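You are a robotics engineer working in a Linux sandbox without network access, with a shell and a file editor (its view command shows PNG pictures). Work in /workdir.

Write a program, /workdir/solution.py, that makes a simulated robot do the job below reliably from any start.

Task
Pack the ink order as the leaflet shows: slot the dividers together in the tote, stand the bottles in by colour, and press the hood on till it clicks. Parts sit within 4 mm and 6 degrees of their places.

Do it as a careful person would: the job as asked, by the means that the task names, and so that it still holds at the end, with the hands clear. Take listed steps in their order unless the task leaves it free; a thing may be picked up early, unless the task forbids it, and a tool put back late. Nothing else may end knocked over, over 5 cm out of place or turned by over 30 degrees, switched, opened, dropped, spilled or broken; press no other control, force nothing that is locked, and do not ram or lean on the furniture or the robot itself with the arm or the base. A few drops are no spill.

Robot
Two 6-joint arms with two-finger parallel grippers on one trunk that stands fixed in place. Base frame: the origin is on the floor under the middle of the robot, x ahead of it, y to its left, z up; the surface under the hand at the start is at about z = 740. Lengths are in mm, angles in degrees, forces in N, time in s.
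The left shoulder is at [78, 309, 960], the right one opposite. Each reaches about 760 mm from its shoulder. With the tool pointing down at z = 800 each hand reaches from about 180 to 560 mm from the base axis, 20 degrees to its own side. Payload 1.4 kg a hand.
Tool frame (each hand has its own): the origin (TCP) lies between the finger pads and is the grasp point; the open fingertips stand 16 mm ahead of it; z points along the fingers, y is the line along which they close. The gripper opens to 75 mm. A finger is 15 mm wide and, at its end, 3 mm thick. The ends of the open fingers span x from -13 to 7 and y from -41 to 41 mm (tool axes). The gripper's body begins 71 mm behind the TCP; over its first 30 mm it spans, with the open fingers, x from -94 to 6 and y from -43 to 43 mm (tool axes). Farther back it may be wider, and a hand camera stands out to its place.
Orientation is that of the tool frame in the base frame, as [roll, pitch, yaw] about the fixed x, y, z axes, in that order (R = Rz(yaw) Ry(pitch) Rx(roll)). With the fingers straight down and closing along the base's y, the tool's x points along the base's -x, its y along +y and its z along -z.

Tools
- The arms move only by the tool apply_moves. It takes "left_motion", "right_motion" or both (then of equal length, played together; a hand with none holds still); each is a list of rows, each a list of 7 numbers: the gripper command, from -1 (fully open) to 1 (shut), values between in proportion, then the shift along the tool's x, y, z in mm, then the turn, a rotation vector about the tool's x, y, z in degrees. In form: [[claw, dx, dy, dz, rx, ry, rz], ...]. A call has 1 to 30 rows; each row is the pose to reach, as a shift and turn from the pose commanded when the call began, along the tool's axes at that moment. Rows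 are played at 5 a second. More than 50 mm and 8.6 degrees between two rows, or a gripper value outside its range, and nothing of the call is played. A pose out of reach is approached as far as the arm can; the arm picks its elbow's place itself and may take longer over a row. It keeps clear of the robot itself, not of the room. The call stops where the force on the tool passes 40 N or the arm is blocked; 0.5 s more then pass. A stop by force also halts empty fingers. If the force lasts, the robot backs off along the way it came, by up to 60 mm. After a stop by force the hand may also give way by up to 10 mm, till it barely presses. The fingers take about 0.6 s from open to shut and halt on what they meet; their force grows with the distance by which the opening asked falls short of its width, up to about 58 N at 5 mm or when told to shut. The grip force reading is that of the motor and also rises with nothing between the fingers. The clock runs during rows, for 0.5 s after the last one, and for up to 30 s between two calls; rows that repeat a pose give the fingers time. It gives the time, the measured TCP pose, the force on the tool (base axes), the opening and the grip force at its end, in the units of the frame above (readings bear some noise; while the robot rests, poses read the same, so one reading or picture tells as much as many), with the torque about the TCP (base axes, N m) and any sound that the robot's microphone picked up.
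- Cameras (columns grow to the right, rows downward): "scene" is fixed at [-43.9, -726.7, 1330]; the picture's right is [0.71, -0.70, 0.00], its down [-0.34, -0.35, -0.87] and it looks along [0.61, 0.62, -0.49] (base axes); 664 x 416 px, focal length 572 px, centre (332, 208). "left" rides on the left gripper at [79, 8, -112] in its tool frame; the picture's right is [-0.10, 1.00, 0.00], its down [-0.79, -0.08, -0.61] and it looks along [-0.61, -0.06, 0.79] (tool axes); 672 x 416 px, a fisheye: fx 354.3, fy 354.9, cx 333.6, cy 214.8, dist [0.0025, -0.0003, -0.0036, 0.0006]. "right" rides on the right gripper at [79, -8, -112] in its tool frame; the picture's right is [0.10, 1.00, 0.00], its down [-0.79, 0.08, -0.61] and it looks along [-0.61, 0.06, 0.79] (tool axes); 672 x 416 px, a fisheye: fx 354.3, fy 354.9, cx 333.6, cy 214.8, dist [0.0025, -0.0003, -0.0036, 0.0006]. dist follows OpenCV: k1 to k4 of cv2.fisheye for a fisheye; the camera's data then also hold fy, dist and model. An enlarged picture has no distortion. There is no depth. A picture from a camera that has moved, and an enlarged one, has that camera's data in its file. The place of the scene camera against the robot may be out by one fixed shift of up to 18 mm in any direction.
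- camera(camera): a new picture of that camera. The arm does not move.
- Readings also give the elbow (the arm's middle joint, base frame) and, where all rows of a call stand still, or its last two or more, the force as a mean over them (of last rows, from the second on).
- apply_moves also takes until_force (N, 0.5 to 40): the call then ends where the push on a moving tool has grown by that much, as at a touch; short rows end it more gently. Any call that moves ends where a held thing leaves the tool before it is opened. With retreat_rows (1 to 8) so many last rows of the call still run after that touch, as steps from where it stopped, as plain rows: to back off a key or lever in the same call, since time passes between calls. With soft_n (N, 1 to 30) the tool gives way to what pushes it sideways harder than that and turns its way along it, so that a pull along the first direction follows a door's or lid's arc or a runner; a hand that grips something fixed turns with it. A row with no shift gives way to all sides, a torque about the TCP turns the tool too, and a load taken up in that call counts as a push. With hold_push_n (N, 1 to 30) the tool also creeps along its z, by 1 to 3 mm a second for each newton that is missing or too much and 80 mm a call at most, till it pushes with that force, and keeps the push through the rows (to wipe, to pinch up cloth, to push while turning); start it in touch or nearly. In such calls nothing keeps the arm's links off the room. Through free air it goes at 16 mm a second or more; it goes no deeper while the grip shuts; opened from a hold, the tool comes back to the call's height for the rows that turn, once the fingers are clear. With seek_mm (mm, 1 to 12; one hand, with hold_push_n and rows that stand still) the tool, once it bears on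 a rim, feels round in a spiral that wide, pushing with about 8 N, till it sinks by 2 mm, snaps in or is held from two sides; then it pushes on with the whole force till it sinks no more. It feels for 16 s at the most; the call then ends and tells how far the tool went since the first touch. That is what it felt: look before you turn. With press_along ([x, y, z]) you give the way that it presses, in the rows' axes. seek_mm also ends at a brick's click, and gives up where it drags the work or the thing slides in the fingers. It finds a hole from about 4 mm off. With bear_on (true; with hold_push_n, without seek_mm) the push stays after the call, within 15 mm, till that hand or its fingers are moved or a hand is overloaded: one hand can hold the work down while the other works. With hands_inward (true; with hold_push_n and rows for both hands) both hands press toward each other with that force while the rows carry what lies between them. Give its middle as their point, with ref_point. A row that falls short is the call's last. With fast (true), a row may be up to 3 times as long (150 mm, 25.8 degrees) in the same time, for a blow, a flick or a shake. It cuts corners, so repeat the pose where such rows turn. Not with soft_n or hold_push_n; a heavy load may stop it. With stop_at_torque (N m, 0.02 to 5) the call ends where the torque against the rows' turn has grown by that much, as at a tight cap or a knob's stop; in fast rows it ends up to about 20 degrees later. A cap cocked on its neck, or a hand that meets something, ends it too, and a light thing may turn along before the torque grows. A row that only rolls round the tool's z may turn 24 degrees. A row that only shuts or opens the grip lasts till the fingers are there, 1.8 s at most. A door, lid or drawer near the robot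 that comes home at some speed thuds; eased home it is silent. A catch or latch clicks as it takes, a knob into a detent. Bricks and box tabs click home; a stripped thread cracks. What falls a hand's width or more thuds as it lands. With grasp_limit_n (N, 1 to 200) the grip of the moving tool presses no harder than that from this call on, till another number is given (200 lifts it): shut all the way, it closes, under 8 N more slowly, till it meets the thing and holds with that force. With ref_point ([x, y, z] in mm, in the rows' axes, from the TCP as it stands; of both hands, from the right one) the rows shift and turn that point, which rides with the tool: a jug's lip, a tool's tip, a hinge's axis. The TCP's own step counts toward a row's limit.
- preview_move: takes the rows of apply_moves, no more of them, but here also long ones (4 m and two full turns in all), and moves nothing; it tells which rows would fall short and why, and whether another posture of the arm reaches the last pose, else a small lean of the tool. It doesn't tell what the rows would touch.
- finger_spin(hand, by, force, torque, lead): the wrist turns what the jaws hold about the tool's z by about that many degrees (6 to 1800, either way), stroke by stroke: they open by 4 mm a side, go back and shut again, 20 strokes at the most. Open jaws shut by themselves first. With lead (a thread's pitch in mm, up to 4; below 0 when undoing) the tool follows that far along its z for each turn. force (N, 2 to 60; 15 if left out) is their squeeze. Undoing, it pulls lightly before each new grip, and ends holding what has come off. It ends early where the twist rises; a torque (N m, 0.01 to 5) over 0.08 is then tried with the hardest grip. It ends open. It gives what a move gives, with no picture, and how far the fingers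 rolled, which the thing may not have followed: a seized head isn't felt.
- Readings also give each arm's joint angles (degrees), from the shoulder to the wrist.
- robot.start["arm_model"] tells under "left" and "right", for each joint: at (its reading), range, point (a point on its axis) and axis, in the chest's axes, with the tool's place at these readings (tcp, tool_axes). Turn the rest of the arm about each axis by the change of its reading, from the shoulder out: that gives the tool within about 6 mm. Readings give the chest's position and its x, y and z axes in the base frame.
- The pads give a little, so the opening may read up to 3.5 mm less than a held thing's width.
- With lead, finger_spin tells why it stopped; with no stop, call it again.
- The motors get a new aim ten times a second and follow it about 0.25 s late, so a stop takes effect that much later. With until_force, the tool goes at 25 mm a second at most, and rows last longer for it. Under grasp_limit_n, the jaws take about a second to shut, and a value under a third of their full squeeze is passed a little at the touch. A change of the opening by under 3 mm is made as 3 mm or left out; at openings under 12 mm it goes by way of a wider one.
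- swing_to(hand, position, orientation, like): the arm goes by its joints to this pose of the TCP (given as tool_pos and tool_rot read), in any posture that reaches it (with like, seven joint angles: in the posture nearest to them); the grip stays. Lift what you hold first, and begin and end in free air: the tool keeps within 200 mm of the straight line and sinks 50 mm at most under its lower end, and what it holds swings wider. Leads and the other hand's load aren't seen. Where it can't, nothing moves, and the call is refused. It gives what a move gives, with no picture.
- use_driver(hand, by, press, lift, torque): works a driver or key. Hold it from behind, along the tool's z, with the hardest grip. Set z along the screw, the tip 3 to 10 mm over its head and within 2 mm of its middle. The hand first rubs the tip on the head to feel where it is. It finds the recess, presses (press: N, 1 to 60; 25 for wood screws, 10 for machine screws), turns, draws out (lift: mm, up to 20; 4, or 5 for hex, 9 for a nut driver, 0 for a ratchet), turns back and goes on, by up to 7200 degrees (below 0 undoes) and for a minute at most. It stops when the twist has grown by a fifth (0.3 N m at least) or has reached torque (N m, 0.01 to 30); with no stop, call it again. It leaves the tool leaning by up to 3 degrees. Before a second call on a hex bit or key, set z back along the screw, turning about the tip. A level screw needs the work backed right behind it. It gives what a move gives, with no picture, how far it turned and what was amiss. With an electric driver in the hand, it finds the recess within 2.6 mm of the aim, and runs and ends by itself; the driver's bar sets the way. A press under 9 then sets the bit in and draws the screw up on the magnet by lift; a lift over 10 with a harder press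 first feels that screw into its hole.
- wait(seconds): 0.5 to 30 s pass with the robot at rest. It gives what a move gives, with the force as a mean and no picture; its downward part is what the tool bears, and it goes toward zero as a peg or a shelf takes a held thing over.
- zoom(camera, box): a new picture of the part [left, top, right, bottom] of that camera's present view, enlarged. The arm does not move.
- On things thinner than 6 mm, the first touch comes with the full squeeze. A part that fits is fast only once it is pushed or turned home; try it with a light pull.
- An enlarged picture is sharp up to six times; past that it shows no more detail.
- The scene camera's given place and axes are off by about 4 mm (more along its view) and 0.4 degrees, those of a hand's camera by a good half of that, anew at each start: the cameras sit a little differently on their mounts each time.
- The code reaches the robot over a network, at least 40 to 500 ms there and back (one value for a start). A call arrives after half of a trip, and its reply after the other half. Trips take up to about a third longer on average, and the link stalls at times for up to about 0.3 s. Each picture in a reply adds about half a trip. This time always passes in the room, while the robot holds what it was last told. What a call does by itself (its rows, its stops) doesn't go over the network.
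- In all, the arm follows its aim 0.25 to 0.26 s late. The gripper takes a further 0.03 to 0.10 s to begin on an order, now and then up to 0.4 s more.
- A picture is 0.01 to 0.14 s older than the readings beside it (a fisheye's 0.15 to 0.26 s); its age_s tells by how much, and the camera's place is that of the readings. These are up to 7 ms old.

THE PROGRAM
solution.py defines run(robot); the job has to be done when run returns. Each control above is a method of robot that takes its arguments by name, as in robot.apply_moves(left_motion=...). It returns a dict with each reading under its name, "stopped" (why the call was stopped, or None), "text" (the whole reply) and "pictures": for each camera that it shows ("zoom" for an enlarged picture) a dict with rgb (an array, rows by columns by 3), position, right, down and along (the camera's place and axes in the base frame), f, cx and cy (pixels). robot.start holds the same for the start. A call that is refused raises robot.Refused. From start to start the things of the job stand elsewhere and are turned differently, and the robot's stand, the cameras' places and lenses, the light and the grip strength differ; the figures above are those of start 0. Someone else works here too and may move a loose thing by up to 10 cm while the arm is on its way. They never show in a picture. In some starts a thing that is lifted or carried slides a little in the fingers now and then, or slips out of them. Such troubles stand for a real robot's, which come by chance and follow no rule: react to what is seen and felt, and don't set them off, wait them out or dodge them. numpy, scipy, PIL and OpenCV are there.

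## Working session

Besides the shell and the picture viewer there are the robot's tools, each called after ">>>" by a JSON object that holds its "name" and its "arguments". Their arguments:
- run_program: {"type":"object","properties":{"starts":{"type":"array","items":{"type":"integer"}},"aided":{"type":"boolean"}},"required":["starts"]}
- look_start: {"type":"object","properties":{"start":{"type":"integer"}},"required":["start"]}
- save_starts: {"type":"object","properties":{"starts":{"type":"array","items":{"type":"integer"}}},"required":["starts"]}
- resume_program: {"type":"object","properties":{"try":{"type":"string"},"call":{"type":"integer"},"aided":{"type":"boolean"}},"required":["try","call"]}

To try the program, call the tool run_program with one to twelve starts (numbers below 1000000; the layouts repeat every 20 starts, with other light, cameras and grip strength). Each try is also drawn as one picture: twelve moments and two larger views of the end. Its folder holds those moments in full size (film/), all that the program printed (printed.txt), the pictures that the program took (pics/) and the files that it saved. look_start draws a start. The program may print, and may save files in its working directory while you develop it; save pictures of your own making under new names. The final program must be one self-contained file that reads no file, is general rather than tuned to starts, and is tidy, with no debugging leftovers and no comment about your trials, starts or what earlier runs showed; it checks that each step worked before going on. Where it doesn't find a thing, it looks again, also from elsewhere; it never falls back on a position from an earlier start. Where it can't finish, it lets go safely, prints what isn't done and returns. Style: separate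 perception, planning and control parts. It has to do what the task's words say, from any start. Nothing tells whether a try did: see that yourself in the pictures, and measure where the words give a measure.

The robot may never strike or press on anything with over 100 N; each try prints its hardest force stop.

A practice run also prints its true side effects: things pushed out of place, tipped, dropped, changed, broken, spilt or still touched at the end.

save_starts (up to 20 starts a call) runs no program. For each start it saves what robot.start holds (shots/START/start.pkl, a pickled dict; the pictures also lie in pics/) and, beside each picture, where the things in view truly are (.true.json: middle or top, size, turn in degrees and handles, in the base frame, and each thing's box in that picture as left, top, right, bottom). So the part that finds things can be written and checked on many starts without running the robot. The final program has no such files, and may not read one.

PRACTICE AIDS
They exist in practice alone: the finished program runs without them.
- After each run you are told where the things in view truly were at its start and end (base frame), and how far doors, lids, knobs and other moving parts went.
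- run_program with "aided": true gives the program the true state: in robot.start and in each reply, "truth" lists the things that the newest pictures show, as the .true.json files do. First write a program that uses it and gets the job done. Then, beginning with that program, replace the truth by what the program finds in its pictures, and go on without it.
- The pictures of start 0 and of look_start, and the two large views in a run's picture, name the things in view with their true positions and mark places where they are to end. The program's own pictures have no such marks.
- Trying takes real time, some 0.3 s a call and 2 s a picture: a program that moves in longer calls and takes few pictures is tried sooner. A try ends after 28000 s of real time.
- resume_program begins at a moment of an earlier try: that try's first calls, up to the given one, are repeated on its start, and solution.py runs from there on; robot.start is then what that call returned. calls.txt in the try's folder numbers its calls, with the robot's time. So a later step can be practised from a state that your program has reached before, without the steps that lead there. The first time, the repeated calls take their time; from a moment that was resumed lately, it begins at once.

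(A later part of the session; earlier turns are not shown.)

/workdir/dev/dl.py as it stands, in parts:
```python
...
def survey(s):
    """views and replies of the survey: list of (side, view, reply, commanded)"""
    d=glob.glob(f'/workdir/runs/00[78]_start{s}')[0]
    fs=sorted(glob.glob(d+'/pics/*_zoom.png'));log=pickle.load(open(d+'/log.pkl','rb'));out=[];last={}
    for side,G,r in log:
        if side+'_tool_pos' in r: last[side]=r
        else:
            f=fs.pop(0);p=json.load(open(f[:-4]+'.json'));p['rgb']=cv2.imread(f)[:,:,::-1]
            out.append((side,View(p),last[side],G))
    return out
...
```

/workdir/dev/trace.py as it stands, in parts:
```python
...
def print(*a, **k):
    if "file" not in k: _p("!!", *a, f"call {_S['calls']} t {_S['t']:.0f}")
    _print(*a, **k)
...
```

>>> {"name": "run_program", "arguments": {"starts": [240,241,242,246,247,248,251,252,253,254,258,259]}}

```text
start 240: the program ran to its end; ended at 1002 s after 617 calls; force stops 0; side effects: none; picture: runs/038_start240/film.png
truly, at the start (base frame, mm): short divider middle [563.0, 147.0, 782.0], turned 1.0 degrees; short divider middle [562.0, 185.0, 782.0], turned 1.0 degrees; short divider middle [562.0, 223.0, 782.0], turned 1.0 degrees; long divider middle [561.0, 261.0, 782.0], turned 1.0 degrees; long divider middle [561.0, 299.0, 782.0], turned 1.0 degrees; red ink bottle middle [515.0, -264.0, 791.0], turned -90.0 degrees; blue ink bottle middle [353.0, -134.0, 791.0], turned -54.0 degrees; blue ink bottle middle [366.0, -344.0, 791.0], turned -42.0 degrees; red ink bottle middle [631.0, -183.0, 791.0], turned 4.0 degrees; black ink bottle middle [378.0, -223.0, 791.0], turned -15.0 degrees; black ink bottle middle [515.0, -338.0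, 791.0], turned 25.0 degrees; black ink bottle middle [440.0, -338.0, 791.0], turned 48.0 degrees; black ink bottle middle [619.0, -271.0, 791.0], turned 86.0 degrees; red ink bottle middle [436.0, -426.0, 791.0], turned 61.0 degrees; blue ink bottle middle [570.0, -437.0, 791.0], turned 141.0 degrees; blue ink bottle middle [459.0, -178.0, 791.0], turned 128.0 degrees
truly, at the end (base frame, mm): short divider middle [534.0, 40.0, 784.0], turned 1.0 degrees; short divider middle [534.0, -10.0, 784.0], turned 0.0 degrees; short divider middle [535.0, -60.0, 784.0], turned -2.0 degrees; long divider middle [509.0, -10.0, 784.0], turned -90.0 degrees; long divider middle [559.0, -10.0, 784.0], turned -90.0 degrees; red ink bottle middle [484.0, 66.0, 799.0], turned -28.0 degrees; blue ink bottle middle [583.0, -35.0, 799.0], turned -34.0 degrees; blue ink bottle middle [586.0, 17.0, 799.0], turned -4.0 degrees; red ink bottle middle [585.0, -84.0, 799.0], turned 10.0 degrees; black ink bottle middle [535.0, 15.0, 799.0], turned 28.0 degrees; black ink bottle middle [536.0, -34.0, 799.0], turned 91.0 degrees; black ink bottle middle [536.0, 66.0, 799.0], turned 97.0 degrees; black ink bottle middle [536.0, -83.0, 799.0], turned 150.0 degrees; red ink bottle middle [584.0, 66.0, 799.0], turned 78.0 degrees; blue ink bottle middle [486.0, 16.0, 799.0], turned -161.0 degrees; blue ink bottle middle [486.0, -34.0, 799.0], turned 122.0 degrees
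The order is packed.

start 241: the program ran to its end; ended at 1227 s after 653 calls; force stops 0; side effects: none; picture: runs/038_start241/film.png
truly, at the start (base frame, mm): short divider middle [526.0, 156.0, 782.0], turned 7.0 degrees; short divider middle [522.0, 194.0, 782.0], turned 7.0 degrees; short divider middle [517.0, 232.0, 782.0], turned 7.0 degrees; long divider middle [512.0, 269.0, 782.0], turned 7.0 degrees; long divider middle [507.0, 307.0, 782.0], turned 7.0 degrees; red ink bottle middle [511.0, -264.0, 791.0], turned -87.0 degrees; blue ink bottle middle [328.0, -131.0, 791.0], turned -31.0 degrees; blue ink bottle middle [435.0, -421.0, 791.0], turned -42.0 degrees; red ink bottle middle [613.0, -183.0, 791.0], turned -4.0 degrees; black ink bottle middle [421.0, -195.0, 791.0], turned -31.0 degrees; black ink bottle middle [515.0, -343.0, 791.0], turned 25.0 degrees; black ink bottle middle [380.0, -303.0, 791.0], turned 77.0 degrees; black ink bottle middle [594.0, -266.0, 791.0], turned 82.0 degrees; red ink bottle middle [512.0, -438.0, 791.0], turned 112.0 degrees; blue ink bottle middle [666.0, -398.0, 791.0], turned 96.0 degrees; blue ink bottle middle [521.0, -197.0, 791.0], turned 145.0 degrees
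truly, at the end (base frame, mm): short divider middle [536.0, 40.0, 784.0], turned 1.0 degrees; short divider middle [536.0, -9.0, 784.0], turned -1.0 degrees; short divider middle [536.0, -59.0, 784.0], turned 0.0 degrees; long divider middle [511.0, -10.0, 784.0], turned -90.0 degrees; long divider middle [561.0, -10.0, 784.0], turned -90.0 degrees; red ink bottle middle [485.0, -84.0, 799.0], turned -129.0 degrees; blue ink bottle middle [486.0, 17.0, 799.0], turned -32.0 degrees; blue ink bottle middle [485.0, -33.0, 799.0], turned 29.0 degrees; red ink bottle middle [586.0, 65.0, 799.0], turned -8.0 degrees; black ink bottle middle [537.0, -33.0, 799.0], turned 10.0 degrees; black ink bottle middle [536.0, -84.0, 799.0], turned 152.0 degrees; black ink bottle middle [536.0, 66.0, 799.0], turned 118.0 degrees; black ink bottle middle [536.0, 17.0, 799.0], turned 142.0 degrees; red ink bottle middle [586.0, -84.0, 799.0], turned 153.0 degrees; blue ink bottle middle [585.0, 16.0, 799.0], turned 137.0 degrees; blue ink bottle middle [585.0, -34.0, 799.0], turned 156.0 degrees
Setback with the black bottles: the black bottle slipped out of the fingers.
The order is packed.

start 242: the program ran to its end; ended at 1725 s after 873 calls; force stops 1, the hardest at 40 N; side effects: none; picture: runs/038_start242/film.png
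truly, at the start (base frame, mm): short divider middle [525.0, 161.0, 782.0], turned -2.0 degrees; short divider middle [526.0, 199.0, 782.0], turned -2.0 degrees; short divider middle [527.0, 237.0, 782.0], turned -2.0 degrees; long divider middle [528.0, 275.0, 782.0], turned -2.0 degrees; long divider middle [529.0, 313.0, 782.0], turned -2.0 degrees; red ink bottle middle [515.0, -264.0, 791.0], turned -90.0 degrees; blue ink bottle middle [335.0, -121.0, 791.0], turned -94.0 degrees; blue ink bottle middle [341.0, -345.0, 791.0], turned -48.0 degrees; red ink bottle middle [594.0, -191.0, 791.0], turned -17.0 degrees; black ink bottle middle [344.0, -187.0, 791.0], turned -13.0 degrees; black ink bottle middle [385.0, -263.0, 791.0], turned 24.0 degrees; black ink bottle middle [420.0, -379.0, 791.0], turned 40.0 degrees; black ink bottle middle [598.0, -260.0, 791.0], turned 83.0 degrees; red ink bottle middle [495.0, -414.0, 791.0], turned 110.0 degrees; blue ink bottle middle [691.0, -286.0, 791.0], turned 92.0 degrees; blue ink bottle middle [508.0, -200.0, 791.0], turned 111.0 degrees
truly, at the end (base frame, mm): short divider middle [535.0, 41.0, 784.0], turned 1.0 degrees; short divider middle [535.0, -9.0, 784.0], turned 0.0 degrees; short divider middle [536.0, -59.0, 784.0], turned -1.0 degrees; long divider middle [560.0, -9.0, 784.0], turned -90.0 degrees; long divider middle [511.0, -9.0, 784.0], turned -90.0 degrees; red ink bottle middle [486.0, 67.0, 799.0], turned -49.0 degrees; blue ink bottle middle [587.0, -35.0, 799.0], turned -96.0 degrees; blue ink bottle middle [486.0, 16.0, 799.0], turned -13.0 degrees; red ink bottle middle [585.0, 67.0, 799.0], turned -30.0 degrees; black ink bottle middle [535.0, 15.0, 799.0], turned 37.0 degrees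; black ink bottle middle [536.0, -33.0, 799.0], turned 89.0 degrees; black ink bottle middle [535.0, 67.0, 799.0], turned 86.0 degrees; black ink bottle middle [537.0, -84.0, 799.0], turned 81.0 degrees; red ink bottle middle [488.0, -83.0, 799.0], turned 80.0 degrees; blue ink bottle middle [485.0, -34.0, 799.0], turned 101.0 degrees; blue ink bottle middle [587.0, 17.0, 799.0], turned 126.0 degrees
Setback with the blue bottles: the blue bottle slipped out of the fingers.
Setback with the red bottles: the red bottle slipped out of the fingers.
The order is packed.

start 246: the program ran to its end; ended at 1149 s after 567 calls; force stops 0; side effects: none; picture: runs/038_start246/film.png
truly, at the start (base frame, mm): short divider middle [539.0, 118.0, 782.0], turned 2.0 degrees; short divider middle [538.0, 156.0, 782.0], turned 2.0 degrees; short divider middle [537.0, 194.0, 782.0], turned 2.0 degrees; long divider middle [536.0, 232.0, 782.0], turned 2.0 degrees; long divider middle [535.0, 270.0, 782.0], turned 2.0 degrees; red ink bottle middle [513.0, -312.0, 791.0], turned -93.0 degrees; blue ink bottle middle [328.0, -159.0, 791.0], turned -45.0 degrees; blue ink bottle middle [323.0, -370.0, 791.0], turned -25.0 degrees; red ink bottle middle [590.0, -240.0, 791.0], turned -21.0 degrees; black ink bottle middle [328.0, -270.0, 791.0], turned -18.0 degrees; black ink bottle middle [515.0, -389.0, 791.0], turned 25.0 degrees; black ink bottle middle [420.0, -401.0, 791.0], turned 73.0 degrees; black ink bottle middle [590.0, -314.0, 791.0], turned 71.0 degrees; red ink bottle middle [464.0, -499.0, 791.0], turned 97.0 degrees; blue ink bottle middle [559.0, -501.0, 791.0], turned 113.0 degrees; blue ink bottle middle [414.0, -235.0, 791.0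], turned 174.0 degrees
truly, at the end (base frame, mm): short divider middle [535.0, -9.0, 784.0], turned 2.0 degrees; short divider middle [535.0, -59.0, 784.0], turned 0.0 degrees; short divider middle [535.0, -109.0, 784.0], turned 0.0 degrees; long divider middle [510.0, -60.0, 784.0], turned -90.0 degrees; long divider middle [560.0, -59.0, 784.0], turned -90.0 degrees; red ink bottle middle [484.0, 14.0, 799.0], turned -61.0 degrees; blue ink bottle middle [485.0, -34.0, 799.0], turned -46.0 degrees; blue ink bottle middle [484.0, -82.0, 799.0], turned -52.0 degrees; red ink bottle middle [584.0, 16.0, 799.0], turned -35.0 degrees; black ink bottle middle [536.0, -84.0, 799.0], turned 38.0 degrees; black ink bottle middle [535.0, -34.0, 799.0], turned 93.0 degrees; black ink bottle middle [535.0, -134.0, 799.0], turned 145.0 degrees; black ink bottle middle [534.0, 17.0, 799.0], turned 109.0 degrees; red ink bottle middle [485.0, -134.0, 799.0], turned 124.0 degrees; blue ink bottle middle [585.0, -33.0, 799.0], turned 162.0 degrees; blue ink bottle middle [586.0, -84.0, 799.0], turned -154.0 degrees
The order is packed.

start 247: the program ran to its end; ended at 1038 s after 618 calls; force stops 0; side effects: none; picture: runs/038_start247/film.png
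truly, at the start (base frame, mm): short divider middle [521.0, 166.0, 782.0], turned -11.0 degrees; short divider middle [528.0, 203.0, 782.0], turned -11.0 degrees; short divider middle [535.0, 240.0, 782.0], turned -11.0 degrees; long divider middle [543.0, 278.0, 782.0], turned -11.0 degrees; long divider middle [550.0, 315.0, 782.0], turned -11.0 degrees; red ink bottle middle [503.0, -264.0, 791.0], turned -96.0 degrees; blue ink bottle middle [394.0, -119.0, 791.0], turned -68.0 degrees; blue ink bottle middle [413.0, -426.0, 791.0], turned -66.0 degrees; red ink bottle middle [673.0, -186.0, 791.0], turned -20.0 degrees; black ink bottle middle [360.0, -194.0, 791.0], turned 18.0 degrees; black ink bottle middle [518.0, -337.0, 791.0], turned 19.0 degrees; black ink bottle middle [328.0, -321.0, 791.0], turned 43.0 degrees; black ink bottle middle [671.0, -275.0, 791.0], turned 60.0 degrees; red ink bottle middle [405.0, -326.0, 791.0], turned 115.0 degrees; blue ink bottle middle [625.0, -456.0, 791.0], turned 83.0 degrees; blue ink bottle middle [506.0, -181.0, 791.0], turned 142.0 degrees
truly, at the end (base frame, mm): short divider middle [534.0, -10.0, 784.0], turned 1.0 degrees; short divider middle [534.0, -60.0, 784.0], turned 0.0 degrees; short divider middle [534.0, 40.0, 784.0], turned 2.0 degrees; long divider middle [559.0, -10.0, 784.0], turned -90.0 degrees; long divider middle [509.0, -10.0, 784.0], turned -90.0 degrees; red ink bottle middle [584.0, 66.0, 799.0], turned -100.0 degrees; blue ink bottle middle [585.0, -34.0, 799.0], turned -67.0 degrees; blue ink bottle middle [583.0, 15.0, 799.0], turned -17.0 degrees; red ink bottle middle [485.0, -83.0, 799.0], turned -13.0 degrees; black ink bottle middle [535.0, 65.0, 799.0], turned 38.0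 degrees; black ink bottle middle [535.0, 15.0, 799.0], turned 86.0 degrees; black ink bottle middle [535.0, -34.0, 799.0], turned 111.0 degrees; black ink bottle middle [533.0, -85.0, 799.0], turned 88.0 degrees; red ink bottle middle [485.0, 65.0, 799.0], turned 165.0 degrees; blue ink bottle middle [485.0, -35.0, 799.0], turned 163.0 degrees; blue ink bottle middle [484.0, 15.0, 799.0], turned 170.0 degrees
The order is packed.

start 248: the program ran to its end; ended at 1298 s after 691 calls; force stops 0; side effects: none; picture: runs/038_start248/film.png
truly, at the start (base frame, mm): short divider middle [510.0, 169.0, 782.0], turned -5.0 degrees; short divider middle [514.0, 207.0, 782.0], turned -5.0 degrees; short divider middle [517.0, 245.0, 782.0], turned -5.0 degrees; long divider middle [520.0, 283.0, 782.0], turned -5.0 degrees; long divider middle [524.0, 321.0, 782.0], turned -5.0 degrees; red ink bottle middle [509.0, -262.0, 791.0], turned -94.0 degrees; blue ink bottle middle [362.0, -120.0, 791.0], turned -93.0 degrees; blue ink bottle middle [351.0, -355.0, 791.0], turned -71.0 degrees; red ink bottle middle [634.0, -176.0, 791.0], turned -24.0 degrees; black ink bottle middle [392.0, -230.0, 791.0], turned 2.0 degrees; black ink bottle middle [515.0, -338.0, 791.0], turned 25.0 degrees; black ink bottle middle [430.0, -361.0, 791.0], turned 46.0 degrees; black ink bottle middle [635.0, -265.0, 791.0], turned 85.0 degrees; red ink bottle middle [514.0, -436.0, 791.0], turned 88.0 degrees; blue ink bottle middle [598.0, -450.0, 791.0], turned 119.0 degrees; blue ink bottle middle [516.0, -190.0, 791.0], turned 135.0 degrees
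truly, at the end (base frame, mm): short divider middle [535.0, 40.0, 784.0], turned 1.0 degrees; short divider middle [535.0, -10.0, 784.0], turned -1.0 degrees; short divider middle [535.0, -60.0, 784.0], turned 1.0 degrees; long divider middle [560.0, -10.0, 784.0], turned -90.0 degrees; long divider middle [511.0, -10.0, 784.0], turned -90.0 degrees; red ink bottle middle [586.0, 65.0, 799.0], turned -70.0 degrees; blue ink bottle middle [586.0, 14.0, 799.0], turned -96.0 degrees; blue ink bottle middle [488.0, -35.0, 799.0], turned -107.0 degrees; red ink bottle middle [585.0, -85.0, 799.0], turned -16.0 degrees; black ink bottle middle [535.0, 15.0, 799.0], turned 50.0 degrees; black ink bottle middle [537.0, -36.0, 799.0], turned 86.0 degrees; black ink bottle middle [537.0, 66.0, 799.0], turned 91.0 degrees; black ink bottle middle [535.0, -86.0, 799.0], turned 149.0 degrees; red ink bottle middle [487.0, -85.0, 799.0], turned 54.0 degrees; blue ink bottle middle [586.0, -34.0, 799.0], turned 151.0 degrees; blue ink bottle middle [486.0, 16.0, 799.0], turned 149.0 degrees
Setback with the blue bottles: the blue bottle slipped out of the fingers.
Setback with the red bottles: the red bottle slipped out of the fingers.
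Setback with the red bottles: the red bottle slipped out of the fingers.
The order is packed.

start 251: the program ran to its end; ended at 1183 s after 648 calls; force stops 0; side effects: none; picture: runs/038_start251/film.png
truly, at the start (base frame, mm): short divider middle [544.0, 114.0, 782.0], turned 4.0 degrees; short divider middle [542.0, 152.0, 782.0], turned 4.0 degrees; short divider middle [539.0, 190.0, 782.0], turned 4.0 degrees; long divider middle [537.0, 228.0, 782.0], turned 4.0 degrees; long divider middle [534.0, 266.0, 782.0], turned 4.0 degrees; red ink bottle middle [515.0, -314.0, 791.0], turned -90.0 degrees; blue ink bottle middle [359.0, -119.0, 791.0], turned -95.0 degrees; blue ink bottle middle [325.0, -336.0, 791.0], turned -73.0 degrees; red ink bottle middle [599.0, -237.0, 791.0], turned -31.0 degrees; black ink bottle middle [332.0, -221.0, 791.0], turned -15.0 degrees; black ink bottle middle [516.0, -380.0, 791.0], turned 28.0 degrees; black ink bottle middle [429.0, -351.0, 791.0], turned 35.0 degrees; black ink bottle middle [607.0, -306.0, 791.0], turned 83.0 degrees; red ink bottle middle [500.0, -504.0, 791.0], turned 104.0 degrees; blue ink bottle middle [625.0, -500.0, 791.0], turned 130.0 degrees; blue ink bottle middle [504.0, -243.0, 791.0], turned 165.0 degrees
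truly, at the end (base frame, mm): short divider middle [534.0, -9.0, 784.0], turned 2.0 degrees; short divider middle [535.0, -59.0, 784.0], turned 1.0 degrees; short divider middle [535.0, -110.0, 784.0], turned 0.0 degrees; long divider middle [510.0, -60.0, 784.0], turned -90.0 degrees; long divider middle [560.0, -59.0, 784.0], turned -90.0 degrees; red ink bottle middle [485.0, -134.0, 799.0], turned -133.0 degrees; blue ink bottle middle [585.0, -86.0, 799.0], turned -72.0 degrees; blue ink bottle middle [484.0, -84.0, 799.0], turned -46.0 degrees; red ink bottle middle [582.0, 16.0, 799.0], turned -46.0 degrees; black ink bottle middle [535.0, -34.0, 799.0], turned 23.0 degrees; black ink bottle middle [535.0, -85.0, 799.0], turned 90.0 degrees; black ink bottle middle [535.0, -134.0, 799.0], turned 102.0 degrees; black ink bottle middle [535.0, 18.0, 799.0], turned 122.0 degrees; red ink bottle middle [584.0, -134.0, 799.0], turned 131.0 degrees; blue ink bottle middle [484.0, -35.0, 799.0], turned -156.0 degrees; blue ink bottle middle [584.0, -33.0, 799.0], turned -177.0 degrees
The order is packed.

start 252: the program ran to its end; ended at 1084 s after 548 calls; force stops 0; side effects: none; picture: runs/038_start252/film.png
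truly, at the start (base frame, mm): short divider middle [535.0, 112.0, 782.0], turned 6.0 degrees; short divider middle [531.0, 150.0, 782.0], turned 6.0 degrees; short divider middle [528.0, 188.0, 782.0], turned 6.0 degrees; long divider middle [524.0, 225.0, 782.0], turned 6.0 degrees; long divider middle [520.0, 263.0, 782.0], turned 6.0 degrees; red ink bottle middle [518.0, -310.0, 791.0], turned -80.0 degrees; blue ink bottle middle [378.0, -132.0, 791.0], turned -69.0 degrees; blue ink bottle middle [318.0, -396.0, 791.0], turned -72.0 degrees; red ink bottle middle [646.0, -223.0, 791.0], turned -4.0 degrees; black ink bottle middle [389.0, -280.0, 791.0], turned 4.0 degrees; black ink bottle middle [515.0, -388.0, 791.0], turned 25.0 degrees; black ink bottle middle [433.0, -400.0, 791.0], turned 44.0 degrees; black ink bottle middle [605.0, -313.0, 791.0], turned 55.0 degrees; red ink bottle middle [468.0, -494.0, 791.0], turned 101.0 degrees; blue ink bottle middle [673.0, -386.0, 791.0], turned 79.0 degrees; blue ink bottle middle [574.0, -237.0, 791.0], turned 131.0 degrees
truly, at the end (base frame, mm): short divider middle [534.0, -9.0, 784.0], turned 1.0 degrees; short divider middle [534.0, -60.0, 784.0], turned 1.0 degrees; short divider middle [534.0, -109.0, 784.0], turned 0.0 degrees; long divider middle [509.0, -59.0, 784.0], turned -90.0 degrees; long divider middle [559.0, -59.0, 784.0], turned -90.0 degrees; red ink bottle middle [485.0, -134.0, 799.0], turned -123.0 degrees; blue ink bottle middle [585.0, -36.0, 799.0], turned -66.0 degrees; blue ink bottle middle [484.0, -84.0, 799.0], turned -45.0 degrees; red ink bottle middle [484.0, 15.0, 799.0], turned 37.0 degrees; black ink bottle middle [535.0, 16.0, 799.0], turned 33.0 degrees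; black ink bottle middle [535.0, -84.0, 799.0], turned 96.0 degrees; black ink bottle middle [535.0, -34.0, 799.0], turned 118.0 degrees; black ink bottle middle [535.0, -134.0, 799.0], turned 115.0 degrees; red ink bottle middle [583.0, 16.0, 799.0], turned 127.0 degrees; blue ink bottle middle [486.0, -34.0, 799.0], turned 160.0 degrees; blue ink bottle middle [585.0, -85.0, 799.0], turned 137.0 degrees
The order is packed.

start 253: the program ran to its end; ended at 1116 s after 584 calls; force stops 0; side effects: none; picture: runs/038_start253/film.png
truly, at the start (base frame, mm): short divider middle [546.0, 70.0, 782.0], turned -2.0 degrees; short divider middle [547.0, 108.0, 782.0], turned -2.0 degrees; short divider middle [549.0, 146.0, 782.0], turned -2.0 degrees; long divider middle [550.0, 184.0, 782.0], turned -2.0 degrees; long divider middle [551.0, 222.0, 782.0], turned -2.0 degrees; red ink bottle middle [509.0, -367.0, 791.0], turned -101.0 degrees; blue ink bottle middle [324.0, -192.0, 791.0], turned -30.0 degrees; blue ink bottle middle [444.0, -515.0, 791.0], turned -32.0 degrees; red ink bottle middle [600.0, -281.0, 791.0], turned -7.0 degrees; black ink bottle middle [408.0, -339.0, 791.0], turned -13.0 degrees; black ink bottle middle [515.0, -438.0, 791.0], turned 25.0 degrees; black ink bottle middle [384.0, -425.0, 791.0], turned 32.0 degrees; black ink bottle middle [620.0, -353.0, 791.0], turned 78.0 degrees; red ink bottle middle [515.0, -532.0, 791.0], turned 99.0 degrees; blue ink bottle middle [664.0, -544.0, 791.0], turned 110.0 degrees; blue ink bottle middle [487.0, -296.0, 791.0], turned 160.0 degrees
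truly, at the end (base frame, mm): short divider middle [536.0, -160.0, 784.0], turned 0.0 degrees; short divider middle [536.0, -60.0, 784.0], turned 0.0 degrees; short divider middle [536.0, -110.0, 784.0], turned 0.0 degrees; long divider middle [510.0, -110.0, 784.0], turned -90.0 degrees; long divider middle [561.0, -110.0, 784.0], turned -90.0 degrees; red ink bottle middle [487.0, -185.0, 799.0], turned -123.0 degrees; blue ink bottle middle [486.0, -85.0, 799.0], turned -43.0 degrees; blue ink bottle middle [585.0, -137.0, 799.0], turned 51.0 degrees; red ink bottle middle [586.0, -183.0, 799.0], turned 3.0 degrees; black ink bottle middle [536.0, -34.0, 799.0], turned 27.0 degrees; black ink bottle middle [536.0, -134.0, 799.0], turned 112.0 degrees; black ink bottle middle [537.0, -185.0, 799.0], turned 82.0 degrees; black ink bottle middle [536.0, -86.0, 799.0], turned 144.0 degrees; red ink bottle middle [586.0, -35.0, 799.0], turned 124.0 degrees; blue ink bottle middle [486.0, -136.0, 799.0], turned 161.0 degrees; blue ink bottle middle [586.0, -83.0, 799.0], turned -178.0 degrees
Setback with the black bottles: the black bottle slipped out of the fingers.
The order is packed.

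start 254: the program ran to its end; ended at 1102 s after 572 calls; force stops 0; side effects: none; picture: runs/038_start254/film.png
truly, at the start (base frame, mm): short divider middle [469.0, 214.0, 782.0], turned 4.0 degrees; short divider middle [466.0, 252.0, 782.0], turned 4.0 degrees; short divider middle [463.0, 290.0, 782.0], turned 4.0 degrees; long divider middle [461.0, 328.0, 782.0], turned 4.0 degrees; long divider middle [458.0, 366.0, 782.0], turned 4.0 degrees; red ink bottle middle [500.0, -212.0, 791.0], turned -92.0 degrees; blue ink bottle middle [382.0, -143.0, 791.0], turned -44.0 degrees; blue ink bottle middle [346.0, -314.0, 791.0], turned -11.0 degrees; red ink bottle middle [589.0, -140.0, 791.0], turned -24.0 degrees; black ink bottle middle [370.0, -219.0, 791.0], turned 7.0 degrees; black ink bottle middle [519.0, -282.0, 791.0], turned 23.0 degrees; black ink bottle middle [424.0, -305.0, 791.0], turned 45.0 degrees; black ink bottle middle [590.0, -214.0, 791.0], turned 71.0 degrees; red ink bottle middle [522.0, -381.0, 791.0], turned 95.0 degrees; blue ink bottle middle [706.0, -340.0, 791.0], turned 130.0 degrees; blue ink bottle middle [477.0, -136.0, 791.0], turned 148.0 degrees
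truly, at the end (base frame, mm): short divider middle [534.0, 91.0, 784.0], turned 1.0 degrees; short divider middle [534.0, 40.0, 784.0], turned 0.0 degrees; short divider middle [534.0, -10.0, 784.0], turned 0.0 degrees; long divider middle [559.0, 41.0, 784.0], turned -90.0 degrees; long divider middle [509.0, 40.0, 784.0], turned -90.0 degrees; red ink bottle middle [585.0, 116.0, 799.0], turned -52.0 degrees; blue ink bottle middle [583.0, 65.0, 799.0], turned -14.0 degrees; blue ink bottle middle [485.0, 65.0, 799.0], turned 28.0 degrees; red ink bottle middle [583.0, -34.0, 799.0], turned -23.0 degrees; black ink bottle middle [533.0, 114.0, 799.0], turned 45.0 degrees; black ink bottle middle [535.0, -34.0, 799.0], turned 77.0 degrees; black ink bottle middle [535.0, 67.0, 799.0], turned 105.0 degrees; black ink bottle middle [535.0, 15.0, 799.0], turned 104.0 degrees; red ink bottle middle [486.0, -35.0, 799.0], turned 159.0 degrees; blue ink bottle middle [485.0, 16.0, 799.0], turned -67.0 degrees; blue ink bottle middle [584.0, 16.0, 799.0], turned 145.0 degrees
Setback with the blue bottles: the blue bottle slipped out of the fingers.
The order is packed.

start 258: the program ran to its end; ended at 1033 s after 590 calls; force stops 0; side effects: none; picture: runs/038_start258/film.png
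truly, at the start (base frame, mm): short divider middle [549.0, 160.0, 782.0], turned 7.0 degrees; short divider middle [544.0, 198.0, 782.0], turned 7.0 degrees; short divider middle [539.0, 235.0, 782.0], turned 7.0 degrees; long divider middle [534.0, 273.0, 782.0], turned 7.0 degrees; long divider middle [530.0, 311.0, 782.0], turned 7.0 degrees; red ink bottle middle [523.0, -260.0, 791.0], turned -98.0 degrees; blue ink bottle middle [423.0, -174.0, 791.0], turned -37.0 degrees; blue ink bottle middle [380.0, -427.0, 791.0], turned -78.0 degrees; red ink bottle middle [632.0, -188.0, 791.0], turned 6.0 degrees; black ink bottle middle [363.0, -268.0, 791.0], turned -30.0 degrees; black ink bottle middle [515.0, -336.0, 791.0], turned 22.0 degrees; black ink bottle middle [405.0, -346.0, 791.0], turned 68.0 degrees; black ink bottle middle [600.0, -259.0, 791.0], turned 66.0 degrees; red ink bottle middle [470.0, -451.0, 791.0], turned 112.0 degrees; blue ink bottle middle [662.0, -438.0, 791.0], turned 96.0 degrees; blue ink bottle middle [502.0, -183.0, 791.0], turned 136.0 degrees
truly, at the end (base frame, mm): short divider middle [535.0, 41.0, 784.0], turned 0.0 degrees; short divider middle [535.0, -9.0, 784.0], turned 0.0 degrees; short divider middle [535.0, -59.0, 784.0], turned 0.0 degrees; long divider middle [510.0, -9.0, 784.0], turned -90.0 degrees; long divider middle [560.0, -9.0, 784.0], turned -90.0 degrees; red ink bottle middle [485.0, -83.0, 799.0], turned -140.0 degrees; blue ink bottle middle [586.0, -34.0, 799.0], turned -14.0 degrees; blue ink bottle middle [585.0, 18.0, 799.0], turned -28.0 degrees; red ink bottle middle [485.0, 64.0, 799.0], turned 47.0 degrees; black ink bottle middle [534.0, -84.0, 799.0], turned -99.0 degrees; black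 ink bottle middle [535.0, 14.0, 799.0], turned 72.0 degrees; black ink bottle middle [535.0, 67.0, 799.0], turned 116.0 degrees; black ink bottle middle [535.0, -33.0, 799.0], turned 106.0 degrees; red ink bottle middle [585.0, 66.0, 799.0], turned 127.0 degrees; blue ink bottle middle [486.0, -33.0, 799.0], turned 143.0 degrees; blue ink bottle middle [487.0, 17.0, 799.0], turned 156.0 degrees
Setback with the black bottles: the black bottle slipped out of the fingers.
The order is packed.

start 259: the program ran to its end; ended at 1046 s after 621 calls; force stops 0; side effects: none; picture: runs/038_start259/film.png
truly, at the start (base frame, mm): short divider middle [531.0, 111.0, 782.0], turned 6.0 degrees; short divider middle [527.0, 149.0, 782.0], turned 6.0 degrees; short divider middle [523.0, 187.0, 782.0], turned 6.0 degrees; long divider middle [519.0, 225.0, 782.0], turned 6.0 degrees; long divider middle [516.0, 263.0, 782.0], turned 6.0 degrees; red ink bottle middle [554.0, -312.0, 791.0], turned -101.0 degrees; blue ink bottle middle [366.0, -166.0, 791.0], turned -57.0 degrees; blue ink bottle middle [466.0, -479.0, 791.0], turned -55.0 degrees; red ink bottle middle [641.0, -236.0, 791.0], turned -30.0 degrees; black ink bottle middle [389.0, -252.0, 791.0], turned -20.0 degrees; black ink bottle middle [457.0, -299.0, 791.0], turned -11.0 degrees; black ink bottle middle [463.0, -402.0, 791.0], turned 49.0 degrees; black ink bottle middle [714.0, -319.0, 791.0], turned 56.0 degrees; red ink bottle middle [567.0, -481.0, 791.0], turned 91.0 degrees; blue ink bottle middle [715.0, -481.0, 791.0], turned 105.0 degrees; blue ink bottle middle [526.0, -244.0, 791.0], turned 167.0 degrees
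truly, at the end (base frame, mm): short divider middle [584.0, -110.0, 784.0], turned 0.0 degrees; short divider middle [584.0, -10.0, 784.0], turned 0.0 degrees; short divider middle [584.0, -60.0, 784.0], turned 1.0 degrees; long divider middle [560.0, -61.0, 784.0], turned -90.0 degrees; long divider middle [609.0, -60.0, 784.0], turned -90.0 degrees; red ink bottle middle [535.0, 16.0, 799.0], turned -42.0 degrees; blue ink bottle middle [535.0, -35.0, 799.0], turned -49.0 degrees; blue ink bottle middle [634.0, -83.0, 799.0], turned -16.0 degrees; red ink bottle middle [634.0, -135.0, 799.0], turned -18.0 degrees; black ink bottle middle [584.0, 16.0, 799.0], turned -2.0 degrees; black ink bottle middle [586.0, -36.0, 799.0], turned 57.0 degrees; black ink bottle middle [585.0, -84.0, 799.0], turned 114.0 degrees; black ink bottle middle [583.0, -135.0, 799.0], turned 96.0 degrees; red ink bottle middle [633.0, 15.0, 799.0], turned 163.0 degrees; blue ink bottle middle [536.0, -86.0, 799.0], turned 135.0 degrees; blue ink bottle middle [635.0, -33.0, 799.0], turned 166.0 degrees
The order is packed.
```

```bash
cd /workdir; head -5 runs/038_start242/calls.txt; grep -n -i "stop\|snap\|click\|thud" runs/038_start242/calls.txt | head -20; for d in runs/038_start*; do echo $d $(grep -c -i "snap" $d/calls.txt) $(ls $d | tr '\n' ' '); done
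```

```text
1 5.9 s apply_moves
2 6.3 s zoom
3 11.6 s apply_moves
4 11.9 s zoom
5 15.9 s apply_moves
runs/038_start240 0 calls.txt film film.png pics printed.txt solution.py
runs/038_start241 0 calls.txt film film.png pics printed.txt solution.py
runs/038_start242 0 calls.txt film film.png pics printed.txt solution.py
runs/038_start246 0 calls.txt film film.png pics printed.txt solution.py
runs/038_start247 0 calls.txt film film.png pics printed.txt solution.py
runs/038_start248 0 calls.txt film film.png pics printed.txt solution.py
runs/038_start251 0 calls.txt film film.png pics printed.txt solution.py
runs/038_start252 0 calls.txt film film.png pics printed.txt solution.py
runs/038_start253 0 calls.txt film film.png pics printed.txt solution.py
runs/038_start254 0 calls.txt film film.png pics printed.txt solution.py
runs/038_start258 0 calls.txt film film.png pics printed.txt solution.py
runs/038_start259 0 calls.txt film film.png pics printed.txt solution.py
```

View /workdir/runs/038_start242/film.png

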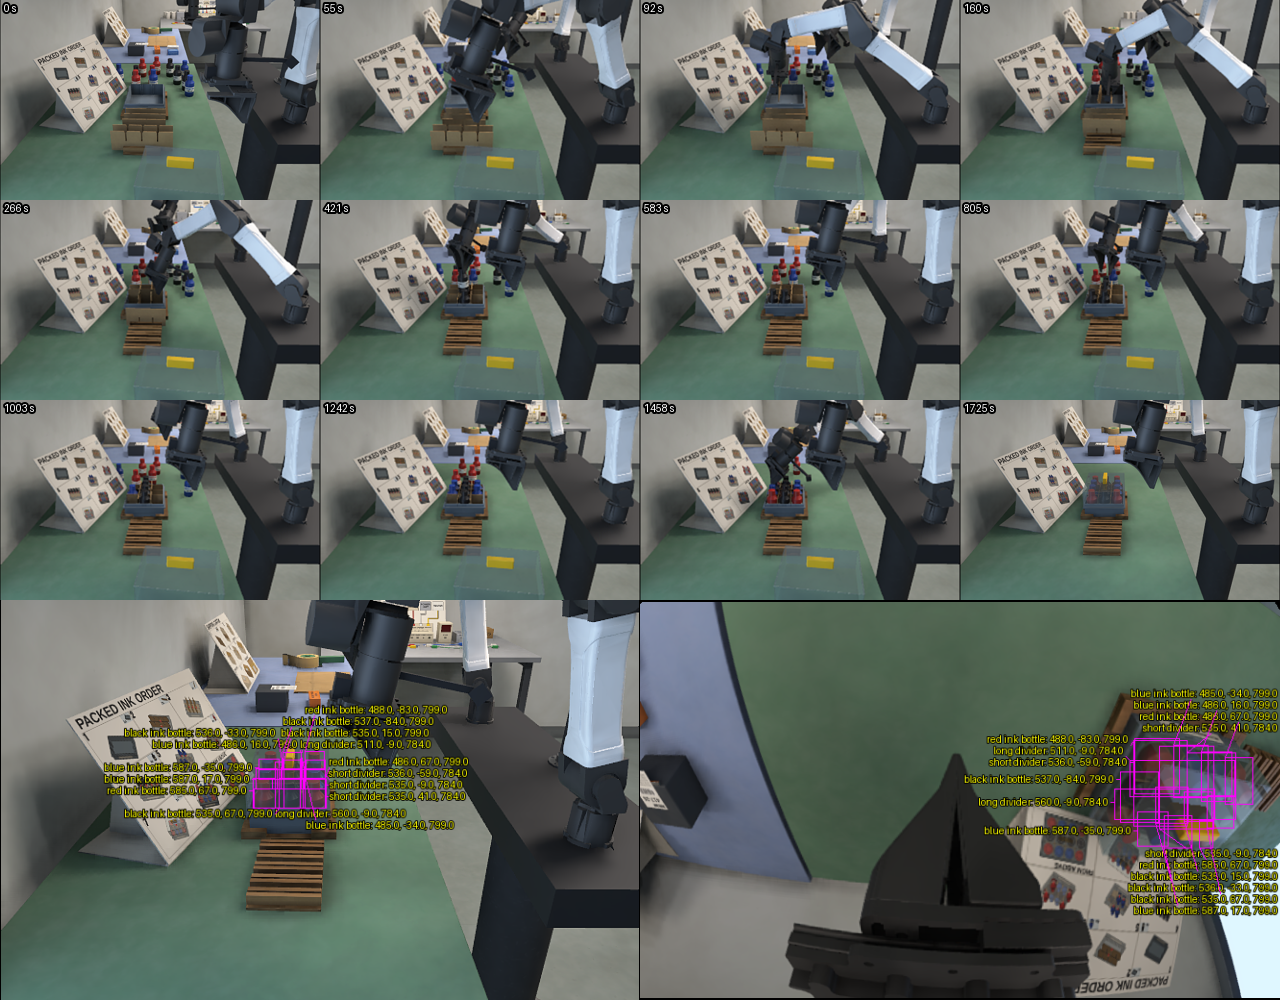

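```bash
cd /workdir && grep -n -B6 -A3 "swing" runs/038_start242/calls.txt | head -60; for d in runs/038_start*; do echo $d $(grep -c swing $d/calls.txt); done; ls runs/038_start242/pics | tail -5; ls runs/038_start242/pics | wc -l
```

```text
201-201 402.5 s apply_moves
202-202 402.8 s zoom
203-203 405.1 s apply_moves
204-204 405.6 s zoom
205-205 407.0 s apply_moves
206-206 410.4 s apply_moves
207:207 411.5 s swing_to
208-208 417.4 s apply_moves
209-209 417.8 s zoom
210-210 421.0 s apply_moves
--
299-299 562.1 s zoom
300-300 564.3 s apply_moves
301-301 564.6 s zoom
302-302 566.8 s apply_moves
303-303 568.9 s apply_moves
304-304 569.2 s zoom
305:305 571.2 s swing_to
306:306 572.3 s swing_to
307-307 578.0 s apply_moves
308-308 578.3 s zoom
309-309 580.7 s apply_moves
--
524-524 970.7 s apply_moves
525-525 971.0 s zoom
526-526 973.5 s apply_moves
527-527 973.9 s zoom
528-528 975.6 s apply_moves
529-529 977.5 s apply_moves
530:530 978.6 s swing_to
531:531 979.6 s swing_to
532-532 984.4 s apply_moves
533-533 984.8 s zoom
534-534 989.5 s apply_moves
--
722-722 1366.7 s apply_moves
723-723 1367.0 s zoom
724-724 1368.5 s apply_moves
725-725 1368.9 s zoom
726-726 1370.6 s apply_moves
727-727 1372.6 s apply_moves
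728:728 1373.7 s swing_to
729:729 1374.7 s swing_to
730-730 1378.4 s apply_moves
731-731 1378.7 s zoom
732-732 1385.0 s apply_moves
runs/038_start240 0
runs/038_start241 2
runs/038_start242 7
runs/038_start246 0
runs/038_start247 0
runs/038_start248 6
runs/038_start251 0
runs/038_start252 0
runs/038_start253 2
runs/038_start254 2
runs/038_start258 2
runs/038_start259 0
913_zoom.png
918_zoom.json
918_zoom.png
920_zoom.json
920_zoom.png
778
```

```bash
cd /workdir && sed -n 280,312p runs/038_start242/calls.txt | tr '\n' ';'; python - <<'EOF'
import glob,cv2,numpy as np,re
d='runs/038_start242'
calls=[l.split() for l in open(d+'/calls.txt')]
z=[int(c[0]) for c in calls if c[-1]=='zoom']
files=sorted(glob.glob(d+'/pics/*_zoom.png'),key=lambda f:int(f.split('/')[-1].split('_')[0]))
print(len(z),len(files))
sel=[(c,f) for c,f in zip(z,files) if 282<=c<=312]
ims=[]
for c,f in sel:
    im=cv2.resize(cv2.imread(f),(420,int(420*cv2.imread(f).shape[0]/cv2.imread(f).shape[1])))
    im=cv2.copyMakeBorder(im,0,max(0,330-im.shape[0]),0,0,0)[:330]
    cv2.putText(im,str(c),(3,20),0,.7,(0,255,255),2);ims.append(im)
while len(ims)%4: ims.append(ims[0]*0)
cv2.imwrite('tmp/m.png',np.vstack([np.hstack(ims[i:i+4]) for i in range(0,len(ims),4)]))
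EOF
```

```text
280 522.0 s apply_moves;281 522.4 s zoom;282 524.8 s apply_moves;283 525.1 s zoom;284 530.8 s apply_moves;285 531.2 s zoom;286 534.6 s apply_moves;287 534.9 s zoom;288 538.5 s apply_moves;289 538.9 s zoom;290 542.7 s apply_moves;291 543.0 s zoom;292 547.1 s apply_moves;293 547.4 s zoom;294 552.5 s apply_moves;295 552.8 s zoom;296 558.2 s apply_moves;297 558.5 s zoom;298 561.8 s apply_moves;299 562.1 s zoom;300 564.3 s apply_moves;301 564.6 s zoom;302 566.8 s apply_moves;303 568.9 s apply_moves;304 569.2 s zoom;305 571.2 s swing_to;306 572.3 s swing_to;307 578.0 s apply_moves;308 578.3 s zoom;309 580.7 s apply_moves;310 581.1 s zoom;311 582.8 s apply_moves;312 586.3 s apply_moves;386 386
```

View /workdir/tmp/m.png

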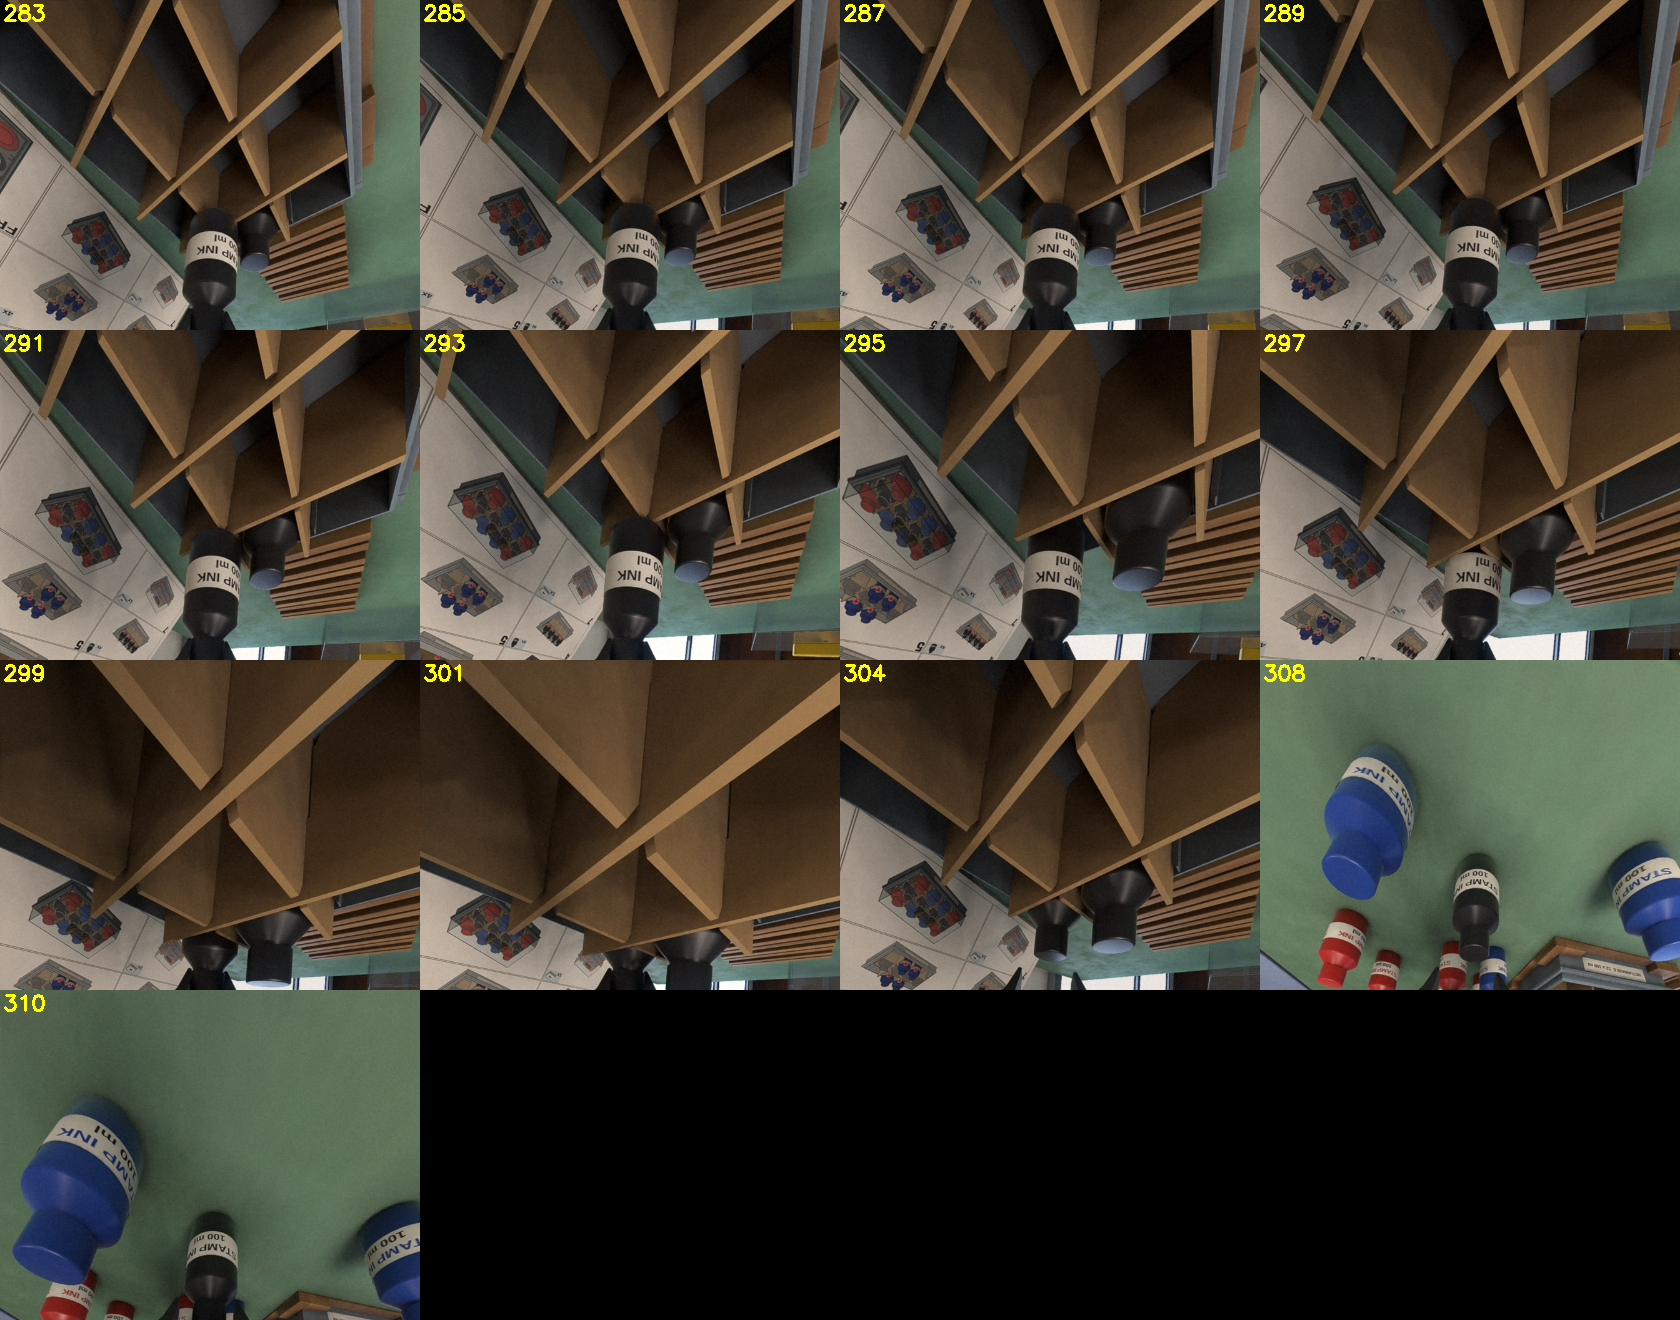

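```bash
cd /workdir && cat > tmp/mont.py <<'EOF'
import glob,cv2,numpy as np,sys
d=sys.argv[1];a,b=int(sys.argv[2]),int(sys.argv[3]);st=int(sys.argv[4]) if len(sys.argv)>4 else 1
calls=[l.split() for l in open(d+'/calls.txt')]
z=[int(c[0]) for c in calls if c[-1]=='zoom']
files=sorted(glob.glob(d+'/pics/*_zoom.png'),key=lambda f:int(f.split('/')[-1].split('_')[0]))
sel=[(c,f) for c,f in zip(z,files) if a<=c<=b][::st]
ims=[]
for c,f in sel:
    im=cv2.resize(cv2.imread(f),(300,236))
    cv2.putText(im,str(c),(3,20),0,.7,(0,255,255),2);ims.append(im)
while len(ims)%6: ims.append(ims[0]*0)
cv2.imwrite('tmp/m.png',np.vstack([np.hstack(ims[i:i+6]) for i in range(0,len(ims),6)]))
EOF
python tmp/mont.py runs/038_start242 196 284
```

```text
(no output)
```

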